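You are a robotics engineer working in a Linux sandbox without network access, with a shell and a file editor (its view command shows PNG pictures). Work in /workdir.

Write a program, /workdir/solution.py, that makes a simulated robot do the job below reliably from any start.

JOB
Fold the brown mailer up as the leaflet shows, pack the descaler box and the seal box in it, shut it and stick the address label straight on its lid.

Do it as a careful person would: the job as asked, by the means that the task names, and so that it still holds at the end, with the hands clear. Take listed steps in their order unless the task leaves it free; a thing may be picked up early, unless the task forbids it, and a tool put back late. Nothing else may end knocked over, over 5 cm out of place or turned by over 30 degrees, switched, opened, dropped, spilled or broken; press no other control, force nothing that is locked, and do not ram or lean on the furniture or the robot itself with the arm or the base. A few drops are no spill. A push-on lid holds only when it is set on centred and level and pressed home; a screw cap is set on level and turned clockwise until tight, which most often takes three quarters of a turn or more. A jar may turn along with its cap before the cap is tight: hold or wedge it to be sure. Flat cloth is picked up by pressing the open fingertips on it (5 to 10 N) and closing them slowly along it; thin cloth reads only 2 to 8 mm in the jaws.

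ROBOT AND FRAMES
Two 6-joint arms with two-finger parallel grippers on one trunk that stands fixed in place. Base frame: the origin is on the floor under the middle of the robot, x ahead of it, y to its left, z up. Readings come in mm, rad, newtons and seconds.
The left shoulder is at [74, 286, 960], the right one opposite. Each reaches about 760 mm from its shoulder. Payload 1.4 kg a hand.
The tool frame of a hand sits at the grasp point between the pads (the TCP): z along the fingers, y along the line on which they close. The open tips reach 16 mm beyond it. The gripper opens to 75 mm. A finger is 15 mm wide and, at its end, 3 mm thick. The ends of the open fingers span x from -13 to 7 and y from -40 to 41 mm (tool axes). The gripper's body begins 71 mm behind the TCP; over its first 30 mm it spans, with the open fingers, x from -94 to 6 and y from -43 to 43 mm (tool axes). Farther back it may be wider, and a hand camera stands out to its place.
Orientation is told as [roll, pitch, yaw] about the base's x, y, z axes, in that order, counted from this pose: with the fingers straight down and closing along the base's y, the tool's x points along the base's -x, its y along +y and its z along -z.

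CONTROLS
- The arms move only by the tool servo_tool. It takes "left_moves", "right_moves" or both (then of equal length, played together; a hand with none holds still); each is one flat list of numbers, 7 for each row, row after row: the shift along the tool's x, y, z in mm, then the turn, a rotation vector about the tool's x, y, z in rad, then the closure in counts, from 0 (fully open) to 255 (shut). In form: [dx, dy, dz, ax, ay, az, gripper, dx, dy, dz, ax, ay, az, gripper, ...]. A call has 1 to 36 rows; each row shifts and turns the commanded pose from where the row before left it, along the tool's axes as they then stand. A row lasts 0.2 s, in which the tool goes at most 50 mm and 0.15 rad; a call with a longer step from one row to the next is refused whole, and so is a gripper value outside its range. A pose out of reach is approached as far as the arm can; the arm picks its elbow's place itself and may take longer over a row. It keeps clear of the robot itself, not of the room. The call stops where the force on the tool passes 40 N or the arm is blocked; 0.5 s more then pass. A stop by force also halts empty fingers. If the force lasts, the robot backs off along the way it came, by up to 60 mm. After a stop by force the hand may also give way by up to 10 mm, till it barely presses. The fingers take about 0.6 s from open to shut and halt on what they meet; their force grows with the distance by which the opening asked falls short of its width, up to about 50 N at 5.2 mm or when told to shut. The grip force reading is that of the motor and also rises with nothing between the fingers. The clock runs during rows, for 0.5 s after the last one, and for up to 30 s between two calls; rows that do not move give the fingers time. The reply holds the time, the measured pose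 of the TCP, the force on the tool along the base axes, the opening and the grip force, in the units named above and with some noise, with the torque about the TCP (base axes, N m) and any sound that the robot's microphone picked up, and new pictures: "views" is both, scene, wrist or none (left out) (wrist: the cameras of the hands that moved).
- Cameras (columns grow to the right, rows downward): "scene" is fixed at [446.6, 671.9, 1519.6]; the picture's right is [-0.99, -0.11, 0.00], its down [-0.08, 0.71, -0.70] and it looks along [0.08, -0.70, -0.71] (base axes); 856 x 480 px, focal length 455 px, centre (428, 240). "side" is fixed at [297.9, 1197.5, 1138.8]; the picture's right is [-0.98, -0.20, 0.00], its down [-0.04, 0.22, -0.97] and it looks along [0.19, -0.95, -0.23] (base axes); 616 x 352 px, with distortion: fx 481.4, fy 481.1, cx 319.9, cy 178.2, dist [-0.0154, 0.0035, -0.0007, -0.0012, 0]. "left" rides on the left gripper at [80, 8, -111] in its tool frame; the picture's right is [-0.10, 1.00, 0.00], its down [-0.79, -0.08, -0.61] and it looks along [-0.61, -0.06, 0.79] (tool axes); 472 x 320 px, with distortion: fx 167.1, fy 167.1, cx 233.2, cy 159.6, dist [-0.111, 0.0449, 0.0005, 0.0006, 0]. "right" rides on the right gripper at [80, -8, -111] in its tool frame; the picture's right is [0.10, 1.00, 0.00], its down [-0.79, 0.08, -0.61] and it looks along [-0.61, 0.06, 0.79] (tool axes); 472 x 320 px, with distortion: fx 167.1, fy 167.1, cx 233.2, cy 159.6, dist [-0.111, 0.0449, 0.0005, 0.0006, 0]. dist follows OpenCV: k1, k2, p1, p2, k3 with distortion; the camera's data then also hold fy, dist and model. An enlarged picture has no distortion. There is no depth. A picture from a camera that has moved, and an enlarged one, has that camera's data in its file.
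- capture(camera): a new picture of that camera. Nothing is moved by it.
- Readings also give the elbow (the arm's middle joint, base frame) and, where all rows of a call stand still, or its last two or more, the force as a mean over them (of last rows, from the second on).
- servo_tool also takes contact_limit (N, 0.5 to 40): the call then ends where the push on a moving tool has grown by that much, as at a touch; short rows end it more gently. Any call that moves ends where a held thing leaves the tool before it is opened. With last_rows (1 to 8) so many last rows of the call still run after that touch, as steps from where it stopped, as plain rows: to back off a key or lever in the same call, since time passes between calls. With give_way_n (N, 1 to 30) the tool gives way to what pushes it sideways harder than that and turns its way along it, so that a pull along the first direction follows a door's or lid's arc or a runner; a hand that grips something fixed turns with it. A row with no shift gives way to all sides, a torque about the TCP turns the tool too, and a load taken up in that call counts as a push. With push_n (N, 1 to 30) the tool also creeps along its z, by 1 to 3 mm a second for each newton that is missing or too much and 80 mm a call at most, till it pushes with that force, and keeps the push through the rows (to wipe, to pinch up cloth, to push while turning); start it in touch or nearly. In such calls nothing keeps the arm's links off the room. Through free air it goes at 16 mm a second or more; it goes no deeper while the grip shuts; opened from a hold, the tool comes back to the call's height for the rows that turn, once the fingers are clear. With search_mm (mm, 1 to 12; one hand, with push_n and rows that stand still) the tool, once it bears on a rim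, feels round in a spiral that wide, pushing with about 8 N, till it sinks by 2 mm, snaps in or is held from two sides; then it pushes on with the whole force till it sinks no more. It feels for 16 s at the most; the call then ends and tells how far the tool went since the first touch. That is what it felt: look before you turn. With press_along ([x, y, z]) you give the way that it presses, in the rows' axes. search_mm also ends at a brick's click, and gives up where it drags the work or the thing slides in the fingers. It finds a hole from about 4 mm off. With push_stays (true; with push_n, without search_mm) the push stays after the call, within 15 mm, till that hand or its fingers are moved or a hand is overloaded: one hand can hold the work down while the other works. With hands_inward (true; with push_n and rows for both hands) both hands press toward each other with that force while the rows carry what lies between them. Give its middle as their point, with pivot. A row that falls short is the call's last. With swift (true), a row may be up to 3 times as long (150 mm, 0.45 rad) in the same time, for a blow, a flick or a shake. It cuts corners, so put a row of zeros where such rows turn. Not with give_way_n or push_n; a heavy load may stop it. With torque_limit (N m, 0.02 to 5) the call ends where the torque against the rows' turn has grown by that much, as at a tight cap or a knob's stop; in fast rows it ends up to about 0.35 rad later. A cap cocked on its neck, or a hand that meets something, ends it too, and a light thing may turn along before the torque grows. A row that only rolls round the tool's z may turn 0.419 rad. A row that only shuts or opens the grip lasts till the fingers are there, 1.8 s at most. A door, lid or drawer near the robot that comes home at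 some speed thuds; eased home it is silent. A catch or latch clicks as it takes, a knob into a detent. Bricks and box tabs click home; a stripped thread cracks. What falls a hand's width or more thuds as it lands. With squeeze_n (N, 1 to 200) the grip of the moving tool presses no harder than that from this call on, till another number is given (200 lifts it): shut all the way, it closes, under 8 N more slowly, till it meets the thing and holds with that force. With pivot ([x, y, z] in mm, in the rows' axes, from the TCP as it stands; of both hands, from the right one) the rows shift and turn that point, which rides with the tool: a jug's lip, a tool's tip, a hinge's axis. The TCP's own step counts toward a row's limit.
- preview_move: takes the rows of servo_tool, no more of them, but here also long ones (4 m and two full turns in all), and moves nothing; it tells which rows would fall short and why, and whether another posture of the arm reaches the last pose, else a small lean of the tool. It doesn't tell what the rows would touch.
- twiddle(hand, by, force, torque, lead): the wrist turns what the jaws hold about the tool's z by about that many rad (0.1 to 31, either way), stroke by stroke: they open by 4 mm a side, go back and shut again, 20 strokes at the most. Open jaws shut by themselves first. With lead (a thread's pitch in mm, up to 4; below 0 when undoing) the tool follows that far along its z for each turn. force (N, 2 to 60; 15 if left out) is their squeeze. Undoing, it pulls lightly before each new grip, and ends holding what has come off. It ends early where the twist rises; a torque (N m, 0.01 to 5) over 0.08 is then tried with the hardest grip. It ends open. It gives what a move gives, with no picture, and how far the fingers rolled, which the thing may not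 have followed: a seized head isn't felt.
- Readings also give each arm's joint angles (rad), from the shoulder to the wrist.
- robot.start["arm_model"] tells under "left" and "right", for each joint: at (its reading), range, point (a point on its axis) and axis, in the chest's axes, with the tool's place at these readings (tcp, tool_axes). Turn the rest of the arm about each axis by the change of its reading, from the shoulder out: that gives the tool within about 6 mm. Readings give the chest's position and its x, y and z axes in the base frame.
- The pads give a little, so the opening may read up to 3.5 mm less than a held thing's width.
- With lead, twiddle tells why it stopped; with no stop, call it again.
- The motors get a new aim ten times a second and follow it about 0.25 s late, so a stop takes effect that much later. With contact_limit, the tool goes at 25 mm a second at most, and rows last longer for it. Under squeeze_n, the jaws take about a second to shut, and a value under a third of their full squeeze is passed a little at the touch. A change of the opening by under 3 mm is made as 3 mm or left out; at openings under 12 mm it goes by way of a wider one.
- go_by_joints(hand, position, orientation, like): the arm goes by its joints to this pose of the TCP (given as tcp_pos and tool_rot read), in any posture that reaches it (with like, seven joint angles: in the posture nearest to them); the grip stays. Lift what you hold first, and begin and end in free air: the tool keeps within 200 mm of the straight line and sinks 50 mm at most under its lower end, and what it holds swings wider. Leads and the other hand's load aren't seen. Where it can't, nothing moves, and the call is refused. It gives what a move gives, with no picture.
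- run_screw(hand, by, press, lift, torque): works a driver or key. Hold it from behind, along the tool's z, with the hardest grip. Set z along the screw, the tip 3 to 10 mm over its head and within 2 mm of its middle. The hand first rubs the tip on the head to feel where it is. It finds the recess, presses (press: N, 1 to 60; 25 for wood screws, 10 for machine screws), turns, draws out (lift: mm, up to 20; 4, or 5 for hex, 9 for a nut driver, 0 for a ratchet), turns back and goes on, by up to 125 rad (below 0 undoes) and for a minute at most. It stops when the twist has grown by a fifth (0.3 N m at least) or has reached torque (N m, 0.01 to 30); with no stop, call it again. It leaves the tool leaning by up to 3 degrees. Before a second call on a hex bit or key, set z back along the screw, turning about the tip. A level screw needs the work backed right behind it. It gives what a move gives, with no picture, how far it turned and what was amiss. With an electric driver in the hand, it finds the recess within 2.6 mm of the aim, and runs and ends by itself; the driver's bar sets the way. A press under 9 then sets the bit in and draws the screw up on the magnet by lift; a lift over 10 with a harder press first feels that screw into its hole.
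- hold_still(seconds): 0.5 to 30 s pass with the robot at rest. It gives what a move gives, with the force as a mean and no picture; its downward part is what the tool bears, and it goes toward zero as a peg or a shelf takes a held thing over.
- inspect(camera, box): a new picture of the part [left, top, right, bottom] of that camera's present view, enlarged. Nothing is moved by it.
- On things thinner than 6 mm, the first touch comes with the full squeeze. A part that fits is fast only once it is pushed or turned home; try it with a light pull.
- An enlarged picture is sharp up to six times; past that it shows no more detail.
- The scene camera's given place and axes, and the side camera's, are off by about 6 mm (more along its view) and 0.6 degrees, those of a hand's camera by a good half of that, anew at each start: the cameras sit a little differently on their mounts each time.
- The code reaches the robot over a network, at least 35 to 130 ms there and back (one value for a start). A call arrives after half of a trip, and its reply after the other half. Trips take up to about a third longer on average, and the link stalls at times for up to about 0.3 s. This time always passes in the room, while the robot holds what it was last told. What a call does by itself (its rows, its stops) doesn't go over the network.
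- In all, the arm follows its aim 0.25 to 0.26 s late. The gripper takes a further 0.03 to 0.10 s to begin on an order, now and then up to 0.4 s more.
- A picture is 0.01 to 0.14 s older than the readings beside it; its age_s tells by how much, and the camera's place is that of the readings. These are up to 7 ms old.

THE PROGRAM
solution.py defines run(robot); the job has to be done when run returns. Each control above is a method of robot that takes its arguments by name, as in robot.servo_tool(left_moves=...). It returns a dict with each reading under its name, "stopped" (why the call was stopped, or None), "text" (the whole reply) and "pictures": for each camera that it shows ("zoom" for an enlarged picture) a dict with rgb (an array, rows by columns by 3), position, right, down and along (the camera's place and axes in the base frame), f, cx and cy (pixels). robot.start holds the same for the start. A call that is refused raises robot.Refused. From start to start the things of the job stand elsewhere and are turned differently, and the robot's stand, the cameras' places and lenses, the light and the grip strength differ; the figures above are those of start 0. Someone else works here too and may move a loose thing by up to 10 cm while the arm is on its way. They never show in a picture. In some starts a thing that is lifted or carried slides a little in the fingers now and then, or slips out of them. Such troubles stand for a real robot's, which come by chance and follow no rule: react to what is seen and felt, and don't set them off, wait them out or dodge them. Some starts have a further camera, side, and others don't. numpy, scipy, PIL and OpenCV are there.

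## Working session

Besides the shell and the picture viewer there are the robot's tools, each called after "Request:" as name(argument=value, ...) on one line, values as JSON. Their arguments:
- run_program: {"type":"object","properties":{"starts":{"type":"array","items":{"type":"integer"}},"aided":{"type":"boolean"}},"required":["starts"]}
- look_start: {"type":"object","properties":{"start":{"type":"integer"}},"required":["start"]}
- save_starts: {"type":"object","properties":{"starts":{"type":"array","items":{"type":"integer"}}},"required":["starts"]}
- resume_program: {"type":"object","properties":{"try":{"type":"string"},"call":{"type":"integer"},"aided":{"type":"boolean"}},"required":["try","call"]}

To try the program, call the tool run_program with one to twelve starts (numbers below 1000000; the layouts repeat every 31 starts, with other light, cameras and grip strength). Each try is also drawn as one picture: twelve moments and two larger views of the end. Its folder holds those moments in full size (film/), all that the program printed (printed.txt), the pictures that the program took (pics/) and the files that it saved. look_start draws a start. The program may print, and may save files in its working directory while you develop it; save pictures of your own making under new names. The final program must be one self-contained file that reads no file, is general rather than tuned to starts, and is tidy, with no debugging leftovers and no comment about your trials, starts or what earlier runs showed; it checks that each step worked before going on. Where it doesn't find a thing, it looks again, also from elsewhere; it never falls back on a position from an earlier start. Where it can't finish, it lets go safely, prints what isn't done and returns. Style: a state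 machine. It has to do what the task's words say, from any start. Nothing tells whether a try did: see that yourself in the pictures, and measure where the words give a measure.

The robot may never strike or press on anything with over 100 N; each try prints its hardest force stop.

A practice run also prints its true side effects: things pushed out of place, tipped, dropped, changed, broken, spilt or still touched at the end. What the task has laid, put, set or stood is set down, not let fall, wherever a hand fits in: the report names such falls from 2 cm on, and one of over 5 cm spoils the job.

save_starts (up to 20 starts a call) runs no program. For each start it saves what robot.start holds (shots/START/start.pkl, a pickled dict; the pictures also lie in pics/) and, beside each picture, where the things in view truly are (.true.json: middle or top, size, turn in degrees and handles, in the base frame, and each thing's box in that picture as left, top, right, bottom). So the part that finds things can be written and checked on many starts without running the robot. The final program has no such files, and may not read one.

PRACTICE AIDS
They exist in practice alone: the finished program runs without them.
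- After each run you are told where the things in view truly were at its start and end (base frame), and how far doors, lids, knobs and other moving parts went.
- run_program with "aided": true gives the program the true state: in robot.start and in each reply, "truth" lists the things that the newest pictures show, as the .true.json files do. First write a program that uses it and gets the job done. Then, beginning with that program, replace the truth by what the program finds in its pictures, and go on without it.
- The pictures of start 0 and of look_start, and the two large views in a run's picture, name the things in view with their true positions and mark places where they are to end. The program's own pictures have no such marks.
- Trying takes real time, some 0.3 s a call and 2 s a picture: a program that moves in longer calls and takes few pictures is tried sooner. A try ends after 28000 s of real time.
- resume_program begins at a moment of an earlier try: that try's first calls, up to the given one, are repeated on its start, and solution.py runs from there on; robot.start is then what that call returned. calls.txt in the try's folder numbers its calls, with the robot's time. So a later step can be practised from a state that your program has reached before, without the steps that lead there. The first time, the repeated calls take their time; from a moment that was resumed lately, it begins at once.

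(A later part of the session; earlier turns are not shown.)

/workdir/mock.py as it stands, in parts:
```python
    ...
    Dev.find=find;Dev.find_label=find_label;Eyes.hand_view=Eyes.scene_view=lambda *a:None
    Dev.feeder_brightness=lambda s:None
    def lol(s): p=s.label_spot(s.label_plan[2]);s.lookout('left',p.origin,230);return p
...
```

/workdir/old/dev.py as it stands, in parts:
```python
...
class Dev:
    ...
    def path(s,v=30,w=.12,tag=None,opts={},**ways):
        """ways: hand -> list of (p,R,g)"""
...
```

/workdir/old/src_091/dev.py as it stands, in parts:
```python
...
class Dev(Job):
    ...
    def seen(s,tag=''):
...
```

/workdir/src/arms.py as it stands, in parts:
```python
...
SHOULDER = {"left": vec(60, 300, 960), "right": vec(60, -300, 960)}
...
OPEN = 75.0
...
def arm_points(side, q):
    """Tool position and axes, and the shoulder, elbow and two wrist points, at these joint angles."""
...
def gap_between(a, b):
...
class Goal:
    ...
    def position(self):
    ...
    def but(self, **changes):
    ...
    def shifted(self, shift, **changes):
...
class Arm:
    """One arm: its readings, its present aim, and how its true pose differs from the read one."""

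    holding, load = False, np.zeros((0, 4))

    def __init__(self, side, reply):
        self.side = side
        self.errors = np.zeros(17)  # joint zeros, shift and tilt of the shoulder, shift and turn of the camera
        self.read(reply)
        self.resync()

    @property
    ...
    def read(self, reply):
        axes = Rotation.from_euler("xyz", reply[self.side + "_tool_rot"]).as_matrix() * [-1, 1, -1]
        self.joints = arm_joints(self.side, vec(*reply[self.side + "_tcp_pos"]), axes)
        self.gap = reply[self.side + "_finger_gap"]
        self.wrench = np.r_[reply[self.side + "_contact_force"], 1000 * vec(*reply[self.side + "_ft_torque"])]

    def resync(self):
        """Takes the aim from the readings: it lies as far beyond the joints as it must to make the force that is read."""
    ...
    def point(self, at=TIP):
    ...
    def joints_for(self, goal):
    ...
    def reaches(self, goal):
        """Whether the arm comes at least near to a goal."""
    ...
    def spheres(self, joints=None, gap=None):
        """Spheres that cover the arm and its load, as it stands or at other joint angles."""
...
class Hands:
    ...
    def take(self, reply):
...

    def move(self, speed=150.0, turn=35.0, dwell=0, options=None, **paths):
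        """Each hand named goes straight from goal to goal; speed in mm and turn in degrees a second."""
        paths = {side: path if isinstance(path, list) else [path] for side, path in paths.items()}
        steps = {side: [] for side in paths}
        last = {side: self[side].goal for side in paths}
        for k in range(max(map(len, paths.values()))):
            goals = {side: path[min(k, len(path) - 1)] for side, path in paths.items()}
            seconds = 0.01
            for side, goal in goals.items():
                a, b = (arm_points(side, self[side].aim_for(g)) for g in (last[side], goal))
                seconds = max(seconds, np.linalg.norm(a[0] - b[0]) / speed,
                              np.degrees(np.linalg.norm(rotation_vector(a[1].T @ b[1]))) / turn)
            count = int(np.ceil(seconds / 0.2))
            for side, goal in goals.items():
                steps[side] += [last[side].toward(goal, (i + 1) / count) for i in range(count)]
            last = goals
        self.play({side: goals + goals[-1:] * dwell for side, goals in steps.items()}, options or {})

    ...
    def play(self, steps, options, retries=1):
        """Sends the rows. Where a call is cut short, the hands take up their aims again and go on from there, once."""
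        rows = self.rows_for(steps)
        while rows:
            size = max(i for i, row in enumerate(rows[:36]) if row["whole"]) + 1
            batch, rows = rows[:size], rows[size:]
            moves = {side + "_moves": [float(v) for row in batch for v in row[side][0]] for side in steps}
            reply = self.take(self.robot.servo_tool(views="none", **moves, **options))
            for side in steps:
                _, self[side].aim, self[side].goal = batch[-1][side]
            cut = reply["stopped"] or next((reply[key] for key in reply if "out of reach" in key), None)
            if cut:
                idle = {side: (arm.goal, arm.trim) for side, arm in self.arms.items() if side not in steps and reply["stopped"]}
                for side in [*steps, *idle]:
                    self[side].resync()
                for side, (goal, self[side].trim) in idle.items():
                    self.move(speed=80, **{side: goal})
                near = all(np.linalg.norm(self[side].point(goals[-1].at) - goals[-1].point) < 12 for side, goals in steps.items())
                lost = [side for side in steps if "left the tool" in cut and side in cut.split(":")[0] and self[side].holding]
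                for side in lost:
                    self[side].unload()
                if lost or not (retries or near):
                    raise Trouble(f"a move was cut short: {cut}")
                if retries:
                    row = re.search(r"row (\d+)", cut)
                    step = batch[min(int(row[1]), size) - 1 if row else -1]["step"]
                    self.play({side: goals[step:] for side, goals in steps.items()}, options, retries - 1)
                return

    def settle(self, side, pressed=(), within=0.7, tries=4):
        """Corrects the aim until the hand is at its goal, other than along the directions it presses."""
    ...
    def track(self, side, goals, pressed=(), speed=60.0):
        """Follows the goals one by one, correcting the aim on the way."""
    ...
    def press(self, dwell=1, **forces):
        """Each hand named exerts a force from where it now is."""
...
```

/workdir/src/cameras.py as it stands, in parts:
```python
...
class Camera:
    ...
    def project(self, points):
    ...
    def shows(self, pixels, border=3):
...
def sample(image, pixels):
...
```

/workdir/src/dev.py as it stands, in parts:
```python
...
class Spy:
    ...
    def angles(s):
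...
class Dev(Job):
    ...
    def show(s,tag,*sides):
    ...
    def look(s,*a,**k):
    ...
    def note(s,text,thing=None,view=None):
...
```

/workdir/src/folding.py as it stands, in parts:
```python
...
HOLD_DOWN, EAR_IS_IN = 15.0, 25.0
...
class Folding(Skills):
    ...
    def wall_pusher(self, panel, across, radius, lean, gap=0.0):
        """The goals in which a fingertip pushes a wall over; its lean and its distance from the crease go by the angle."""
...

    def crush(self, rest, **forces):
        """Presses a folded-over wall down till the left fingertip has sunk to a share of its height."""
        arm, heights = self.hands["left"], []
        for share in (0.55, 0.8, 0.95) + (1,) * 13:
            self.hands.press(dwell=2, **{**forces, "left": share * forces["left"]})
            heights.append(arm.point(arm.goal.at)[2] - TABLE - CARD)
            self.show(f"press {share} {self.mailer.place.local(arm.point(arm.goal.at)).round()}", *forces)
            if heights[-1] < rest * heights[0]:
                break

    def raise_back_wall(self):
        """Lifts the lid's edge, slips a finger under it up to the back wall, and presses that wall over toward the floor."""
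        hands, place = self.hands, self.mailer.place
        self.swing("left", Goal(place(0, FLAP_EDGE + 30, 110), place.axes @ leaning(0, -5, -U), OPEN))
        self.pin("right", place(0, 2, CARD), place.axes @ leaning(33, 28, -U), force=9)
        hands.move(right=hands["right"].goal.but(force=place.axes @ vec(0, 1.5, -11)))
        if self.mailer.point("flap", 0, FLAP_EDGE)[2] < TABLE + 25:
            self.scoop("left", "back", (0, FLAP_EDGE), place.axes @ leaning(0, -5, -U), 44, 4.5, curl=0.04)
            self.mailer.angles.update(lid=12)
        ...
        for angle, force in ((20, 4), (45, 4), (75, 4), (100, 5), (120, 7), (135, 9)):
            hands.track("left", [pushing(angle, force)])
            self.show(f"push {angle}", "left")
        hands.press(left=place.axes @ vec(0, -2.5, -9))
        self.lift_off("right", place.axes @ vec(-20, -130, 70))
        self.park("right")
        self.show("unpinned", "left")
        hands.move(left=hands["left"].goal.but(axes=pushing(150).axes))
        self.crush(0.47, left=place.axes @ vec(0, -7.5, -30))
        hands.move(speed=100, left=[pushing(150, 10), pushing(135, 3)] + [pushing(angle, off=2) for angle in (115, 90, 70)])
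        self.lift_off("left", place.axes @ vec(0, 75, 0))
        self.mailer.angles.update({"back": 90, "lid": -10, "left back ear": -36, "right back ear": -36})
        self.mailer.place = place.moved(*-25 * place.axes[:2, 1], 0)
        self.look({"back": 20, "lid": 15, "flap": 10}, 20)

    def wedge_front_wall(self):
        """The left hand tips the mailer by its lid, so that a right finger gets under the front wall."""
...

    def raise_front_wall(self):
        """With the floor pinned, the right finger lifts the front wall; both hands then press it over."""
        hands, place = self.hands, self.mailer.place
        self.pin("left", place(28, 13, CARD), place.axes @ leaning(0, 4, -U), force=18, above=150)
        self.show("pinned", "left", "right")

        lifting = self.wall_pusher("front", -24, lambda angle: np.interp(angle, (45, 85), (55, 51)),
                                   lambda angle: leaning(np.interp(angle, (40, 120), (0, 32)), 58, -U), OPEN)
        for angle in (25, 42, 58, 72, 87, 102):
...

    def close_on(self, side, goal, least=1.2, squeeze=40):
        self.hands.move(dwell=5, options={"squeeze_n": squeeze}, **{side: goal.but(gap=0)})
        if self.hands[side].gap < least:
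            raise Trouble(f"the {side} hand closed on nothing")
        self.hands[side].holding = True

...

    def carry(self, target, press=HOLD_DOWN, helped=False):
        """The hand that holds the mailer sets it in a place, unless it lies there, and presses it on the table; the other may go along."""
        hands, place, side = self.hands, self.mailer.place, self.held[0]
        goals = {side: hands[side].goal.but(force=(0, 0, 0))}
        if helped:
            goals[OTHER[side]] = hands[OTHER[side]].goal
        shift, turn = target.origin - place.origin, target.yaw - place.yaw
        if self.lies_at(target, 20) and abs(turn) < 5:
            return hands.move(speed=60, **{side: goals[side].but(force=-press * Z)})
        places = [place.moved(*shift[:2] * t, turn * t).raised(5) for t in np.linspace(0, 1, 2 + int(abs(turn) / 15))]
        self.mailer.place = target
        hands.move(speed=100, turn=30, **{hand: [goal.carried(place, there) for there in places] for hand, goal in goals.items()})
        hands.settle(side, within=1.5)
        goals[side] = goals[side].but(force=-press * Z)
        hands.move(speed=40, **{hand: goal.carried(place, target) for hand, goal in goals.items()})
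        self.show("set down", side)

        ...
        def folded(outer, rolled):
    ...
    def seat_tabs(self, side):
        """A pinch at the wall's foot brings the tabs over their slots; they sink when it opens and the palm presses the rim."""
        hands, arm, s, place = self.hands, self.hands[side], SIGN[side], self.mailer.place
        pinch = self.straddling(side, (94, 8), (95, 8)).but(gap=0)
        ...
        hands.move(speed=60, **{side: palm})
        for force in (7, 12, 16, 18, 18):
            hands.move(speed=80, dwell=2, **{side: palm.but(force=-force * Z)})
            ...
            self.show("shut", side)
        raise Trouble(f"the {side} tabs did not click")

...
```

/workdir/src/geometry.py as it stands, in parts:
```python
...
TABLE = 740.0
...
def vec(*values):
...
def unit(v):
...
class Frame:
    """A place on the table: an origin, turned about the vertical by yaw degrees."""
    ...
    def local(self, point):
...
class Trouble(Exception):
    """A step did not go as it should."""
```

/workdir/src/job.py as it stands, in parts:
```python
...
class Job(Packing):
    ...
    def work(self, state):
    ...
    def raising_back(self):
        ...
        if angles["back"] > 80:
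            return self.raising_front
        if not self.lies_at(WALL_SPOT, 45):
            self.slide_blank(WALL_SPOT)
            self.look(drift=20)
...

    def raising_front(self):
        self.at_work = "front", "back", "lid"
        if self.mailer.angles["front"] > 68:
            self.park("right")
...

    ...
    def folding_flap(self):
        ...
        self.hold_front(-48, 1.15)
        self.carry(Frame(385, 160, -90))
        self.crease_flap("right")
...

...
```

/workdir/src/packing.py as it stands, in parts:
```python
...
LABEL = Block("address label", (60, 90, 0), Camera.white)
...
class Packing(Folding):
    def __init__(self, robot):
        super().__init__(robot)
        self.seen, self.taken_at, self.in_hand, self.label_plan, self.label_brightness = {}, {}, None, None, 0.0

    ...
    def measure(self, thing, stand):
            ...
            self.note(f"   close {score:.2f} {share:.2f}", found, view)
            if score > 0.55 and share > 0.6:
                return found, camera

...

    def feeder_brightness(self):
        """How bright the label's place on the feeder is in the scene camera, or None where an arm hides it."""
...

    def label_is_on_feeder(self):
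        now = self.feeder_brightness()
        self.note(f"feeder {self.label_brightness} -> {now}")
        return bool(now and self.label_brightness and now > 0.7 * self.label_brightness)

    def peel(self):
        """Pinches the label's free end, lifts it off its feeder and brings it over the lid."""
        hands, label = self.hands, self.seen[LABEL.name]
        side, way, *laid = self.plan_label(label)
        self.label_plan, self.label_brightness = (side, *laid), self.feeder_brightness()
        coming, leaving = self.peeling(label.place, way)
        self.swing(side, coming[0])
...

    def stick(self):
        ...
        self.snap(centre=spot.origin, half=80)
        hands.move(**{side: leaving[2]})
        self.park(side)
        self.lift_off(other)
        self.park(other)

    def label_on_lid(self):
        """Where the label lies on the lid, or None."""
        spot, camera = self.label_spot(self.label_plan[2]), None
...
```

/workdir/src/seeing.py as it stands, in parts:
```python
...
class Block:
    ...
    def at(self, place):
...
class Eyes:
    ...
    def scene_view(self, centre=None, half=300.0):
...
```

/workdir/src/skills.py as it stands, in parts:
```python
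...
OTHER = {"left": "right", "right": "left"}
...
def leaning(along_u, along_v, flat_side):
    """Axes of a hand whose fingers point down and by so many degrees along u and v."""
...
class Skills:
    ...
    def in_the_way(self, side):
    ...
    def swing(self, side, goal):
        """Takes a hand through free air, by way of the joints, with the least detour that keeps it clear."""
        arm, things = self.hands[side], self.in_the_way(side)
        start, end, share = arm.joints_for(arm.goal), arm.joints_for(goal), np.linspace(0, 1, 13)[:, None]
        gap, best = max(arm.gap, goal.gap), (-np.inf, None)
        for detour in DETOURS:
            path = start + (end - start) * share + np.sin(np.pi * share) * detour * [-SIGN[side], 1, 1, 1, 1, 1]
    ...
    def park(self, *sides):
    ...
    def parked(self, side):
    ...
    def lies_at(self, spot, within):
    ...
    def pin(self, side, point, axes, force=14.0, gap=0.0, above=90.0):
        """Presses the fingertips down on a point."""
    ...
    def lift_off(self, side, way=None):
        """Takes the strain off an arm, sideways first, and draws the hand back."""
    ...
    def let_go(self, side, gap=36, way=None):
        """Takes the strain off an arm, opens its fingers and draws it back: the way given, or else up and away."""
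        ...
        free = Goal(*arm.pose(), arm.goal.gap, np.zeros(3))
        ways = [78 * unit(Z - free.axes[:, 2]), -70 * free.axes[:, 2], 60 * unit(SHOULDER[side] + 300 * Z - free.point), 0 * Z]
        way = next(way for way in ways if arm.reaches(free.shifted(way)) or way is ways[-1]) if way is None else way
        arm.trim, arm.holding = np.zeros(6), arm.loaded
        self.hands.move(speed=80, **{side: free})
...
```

```bash
cd /workdir; python3 - <<'EOF'
def edit(p,*pairs):
    s=open(p).read()
    for a,b in pairs:
        if isinstance(a,tuple):
            i=s.index(a[0]);j=s.index(a[1],i);s=s[:i]+b+s[j:]
        else:
            assert s.count(a)==1,(p,a,s.count(a));s=s.replace(a,b)
    open(p,'w').write(s)
open('ed.py','w').write('''def edit(p,*pairs):
    s=open(p).read()
    for a,b in pairs:
        if isinstance(a,tuple):
            i=s.index(a[0]);j=s.index(a[1],i);s=s[:i]+b+s[j:]
        else:
            assert s.count(a)==1,(p,a,s.count(a));s=s.replace(a,b)
    open(p,'w').write(s)
''')
edit('src/arms.py',
("    holding, load = False, np.zeros((0, 4))","    holding, adrift, load = False, False, np.zeros((0, 4))"),
('''        self.gap = reply[self.side + "_finger_gap"]\n''','''        self.gap, self.posture = reply[self.side + "_finger_gap"], list(reply[self.side + "_joint angles"])\n'''),
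('''                for side in [*steps, *idle]:
                    self[side].resync()
''','''                for side in [*steps, *idle]:
                    self.anchor(side)
'''),
('''    def move(self, speed=150.0''','''    def anchor(self, side):
        """Commands the pose that an arm is in, so that its aim is known exactly again; if that is refused, the aim is estimated."""
        arm = self[side]
        arm.resync()
        joints, (position, axes, _) = arm.joints, arm_points(side, arm.joints)
        try:
            reply = self.robot.go_by_joints(hand=side, position=position.tolist(), like=arm.posture,
                                            orientation=Rotation.from_matrix(axes * [-1, 1, -1]).as_euler("xyz").tolist())
            arm.aim, arm.adrift = joints, bool(self.take(reply)["stopped"])
        except self.robot.Refused:
            arm.adrift = True

    def move(self, speed=150.0'''))
edit('src/skills.py',
('''        arm, things = self.hands[side], self.in_the_way(side)
        start, end''','''        arm, things = self.hands[side], self.in_the_way(side)
        if arm.adrift:
            self.hands.anchor(side)
        start, end'''),
(('''        ways = [78 * unit(Z''','''        arm.trim, arm.holding ='''),'''        other = self.hands[OTHER[side]].spheres()
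        least = min(20, gap_between(arm.spheres(), other))

        def clear(way):
            return all(arm.reaches(goal) and gap_between(arm.spheres(arm.joints_for(goal)), other) > least - 3
                       for goal in (free.shifted(way / 3), free.shifted(way)))

        if way is None:
            ways = [78 * unit(Z - free.axes[:, 2]), -70 * free.axes[:, 2], 70 * Z, 60 * unit(SHOULDER[side] + 300 * Z - free.point)]
            way = next(filter(clear, ways), 0 * Z)
'''))
edit('src/folding.py',
(('''    def raise_front_wall(self):''','''    def close_on('''),'''    def pin_floor(self):
        if not self.hands["left"].goal.force.any():
            place = self.mailer.place
            self.pin("left", place(28, 13, CARD), place.axes @ leaning(0, 4, -U), force=18, above=150)
            self.show("pinned", "left", "right")

    def lift_front_wall(self):
        """With the floor pinned, the right finger's pad lifts the front wall by its edge, and its tip then pushes it past upright."""
        hands, place = self.hands, self.mailer.place
        self.pin_floor()
        pushing = self.wall_pusher("front", -24, lambda angle: 50,
                                   lambda angle: leaning(np.interp(angle, (40, 120), (8, 32)), np.interp(angle, (60, 100), (38, 58)), -U), OPEN)
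        for angle, lean in ((26, 56), (42, 46), (58, 36)):
            goal = pushing(angle, 3.4 + angle / 60).but(axes=place.axes @ leaning(8 + angle / 12, lean, -U))
            edge = self.mailer.folded({"front": angle}).point("front", -24, -LID_HINGE, 0)
            hands.track("right", [goal.but(point=edge, at=vec(0, np.sign(goal.at[1]) * OPEN / 2, 1))])
            self.show(f"lift {angle}", "right")
        for angle in (74, 88, 102):
            hands.track("right", [pushing(angle, 3.6 + angle / 60)])
            self.show(f"lift {angle}", "right")
        hands["right"].trim = np.zeros(6)
        rest = pushing(50, off=3).but(axes=pushing(102).axes)
        hands.move(right=[pushing(75, 2).but(axes=rest.axes), rest, rest.shifted(-50 * rest.axes[:, 2])])
        self.mailer.angles["front"] = 50
        self.look({"front": 20}, 6)

    def overfold_front_wall(self):
        """With the floor pinned, the shut right fingers push the front wall so far over that it springs back to nearly upright."""
        hands, start = self.hands, self.mailer.angles["front"]
        self.pin_floor()
        pushing = self.wall_pusher("front", -24, lambda angle: 53,
                                   lambda angle: leaning(np.interp(angle, (40, 120), (8, 32)), np.interp(angle, (70, 130), (58, 45)), -U))
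        ready = pushing(start, off=7)
        behind = ready.shifted(-45 * ready.axes[:, 2])
        if self.parked("right"):
            self.swing("right", behind.shifted(40 * Z))
        hands.move(dwell=2, right=behind)
        hands.settle("right", within=3, tries=2)
        hands.move(right=ready)
        hands.settle("right", within=2)
        self.show("again", "right")
        for angle, force in ((70, 2), (90, 4), (110, 5.5), (128, 6.5), (138, 8)):
            hands.track("right", [pushing(angle, force)])
            self.show(f"push {angle}", "right")
        hands["right"].trim = np.zeros(6)
        hands.move(speed=80, right=[pushing(128, 3)] + [pushing(angle, off=2) for angle in (110, 90, 72, 60)])
        self.lift_off("right", self.mailer.place.axes @ vec(-20, -40, 90))
        self.lift_off("left", 110 * Z)
        self.mailer.angles.update({"front": 73, "left front ear": -3, "right front ear": -3})
        self.look({"front": 20, "back": 6, "lid": 8}, 12)

'''),
(('''    def crush(self, rest, **forces):''','''    def raise_back_wall('''),'''    def crush(self, force, rest):
        """Presses a folded-over wall down till the left fingertip has sunk to a share of its height."""
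        arm, heights = self.hands["left"], []
        for share in (0.55, 0.8, 0.95) + (1,) * 13:
            self.hands.press(dwell=2, left=share * force)
            heights.append(arm.point(arm.goal.at)[2] - TABLE - CARD)
            self.show(f"press {share} {self.mailer.place.local(arm.point(arm.goal.at)).round()}", "left")
            if heights[-1] < rest * heights[0]:
                break

'''),
("self.crush(0.47, left=place.axes @ vec(0, -7.5, -30))","self.crush(place.axes @ vec(0, -7.5, -30), 0.47)"),
("    def carry(self, target, press=HOLD_DOWN, helped=False):","    def carry(self, target, press=HOLD_DOWN, helped=False, within=20.0):"),
("if self.lies_at(target, 20) and abs(turn) < 5:","if self.lies_at(target, within) and abs(turn) < within / 4:"),
(('''        for force in (7, 12, 16, 18, 18):''','''        raise Trouble(f"the {side} tabs did not click")'''),'''        for gap, squeeze in ((0, 4), (10, 35), (9.2, 35), (0, 7), (8.4, 35), (10.8, 35), (0, 35)):
            hands.move(dwell=7, options={"squeeze_n": squeeze}, **{side: palm.but(gap=gap)})
            self.show(f"shut {gap} {squeeze} g{arm.gap}", side)
            for goal in (palm.but(force=-8 * Z, gap=gap), palm.but(force=-14 * Z, gap=gap), palm.but(force=-14 * Z)):
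                if hands.heard.count("click") < self.clicks_before[side] + 2:
                    hands.move(speed=80, dwell=3, **{side: goal})
                    self.show(f"palm {goal.force[2]} g{arm.gap} {hands.heard.count('click')}", side)
            if hands.heard.count("click") >= self.clicks_before[side] + 2:
                self.lift_off(side, 6 * Z)
                return self.let_go(side, 30, 60 * Z)
            hands.move(speed=100, **{side: palm})
'''))
edit('src/job.py',
(('''        if self.mailer.angles["front"] > 68:''','''        return self.raising_front

    def folding_right_ears'''),'''        if self.mailer.angles["front"] > 62:
            self.park("right")
            return self.folding_right_ears
        if self.mailer.angles["front"] < 33:
            self.wedge_front_wall()
            self.lift_front_wall()
        if self.mailer.angles["front"] < 33:
            raise Trouble("the front wall was not lifted")
        self.overfold_front_wall()
'''),
("self.carry(Frame(385, 160, -90))","self.carry(Frame(380, 156, -90), within=6)"))
edit('src/packing.py',
("if score > 0.55 and share > 0.6:","if score > 0.55 and score + share > 1.2:"),
("self.label_plan, self.label_brightness = {}, {}, None, None, 0.0","self.label_plan = {}, {}, None, None"),
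(('''    def feeder_brightness(self):''','''    def peel(self):'''),'''    def label_is_on_feeder(self):
        """Whether the scene camera still shows white in the label's place on the dark feeder."""
        place = self.seen[LABEL.name].place
        view = self.eyes.scene_view(place.origin, 90)
        pixels = view.camera.project(place(np.mgrid[-20:21:4, -5:36:4, :1].reshape(3, -1).T))
        pixels = pixels[view.camera.shows(pixels) & (sample(view.hidden, pixels) == 0)]
        white = np.percentile(self.eyes.scene.image.min(2), 99.5)
        self.note(f"feeder {len(pixels)} {sample(view.camera.image.min(2), pixels).sum() / max(1, len(pixels)):.0f} of {white:.0f}")
        return len(pixels) > 20 and sample(view.camera.image.min(2), pixels).mean() > 0.65 * white

'''),
("        self.label_plan, self.label_brightness = (side, *laid), self.feeder_brightness()\n","        self.label_plan = side, *laid\n"),
('''        hands.move(**{side: leaving[2]})
        self.park(side)
        self.lift_off(other)
        self.park(other)
''','''        self.lift_off(other)
        self.park(other)
        hands.move(**{side: leaving[2]})
        self.park(side)
'''))
edit('mock.py',("Dev.feeder_brightness=lambda s:None","Dev.label_is_on_feeder=lambda s:False"))
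EOF
cat > solution.py <<'EOF'
import sys; sys.path.insert(0,'/workdir/src')
from dev import *
@quietly
def run(d):
    d.touching=tuple(PANELS);d.most=3;d.until='placing_for_packing'
    d.work(d.fetching)
EOF
sed -i "s/;d.until='placing_for_packing'/;d.until=None if d.dry else 'placing_for_packing'/" solution.py; python3 mock.py 6 2>&1 | grep -v 'feeder\|raising_back'
```

```text
MOCK raising_front swing 101 {'left reach': ((0.08), '[21. 30. 70. 83. 62. 18.]')}
MOCK raising_front lift_front_wall 169 {'right reach': ((0.03), '[ 50.  74.  30.  37. 113.  49.]'), 'arms(aim)': 1}
MOCK raising_front lift_front_wall 172 {'arms(aim)': 4}
MOCK raising_front lift_front_wall 172 {'arms': 13}
MOCK raising_front lift_front_wall 176 {'arms': 17}
MOCK raising_right_ raise_side 320 {'left reach': ((0.09), '[ 25.  22. 122.  44.  67. 113.]')}
MOCK raising_right_ raise_side 327 {'left reach': ((0.1), '[ 25.  23. 123.  43.  67. 112.]')}
MOCK shutting lean_lid 524 {'left trunk': -2}
MOCK sticking_label pin 142 {'arms': 14}
MOCK sticking_label pin 144 {'arms': 12, 'arms(aim)': 4}
mock done []
```

```bash
cd /workdir && ls && wc -l src/*.py && cat solution.py
```

```text
ed.py
fit.py
layouts.json
lg.py
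mock.py
mont.py
old
pics
plot.py
rect.py
runs
scan.py
shots
solution.py
src
start0
state_a.pkl
state_b.pkl
t_vis.py
tips.py
truepose.json
   349 src/arms.py
   253 src/cameras.py
    96 src/dev.py
   580 src/folding.py
    81 src/geometry.py
   256 src/job.py
    71 src/mailer.py
   319 src/packing.py
   241 src/seeing.py
   298 src/skills.py
  2544 total
import sys; sys.path.insert(0,'/workdir/src')
from dev import *
@quietly
def run(d):
    d.touching=tuple(PANELS);d.most=3;d.until=None if d.dry else 'placing_for_packing'
    d.work(d.fetching)
```

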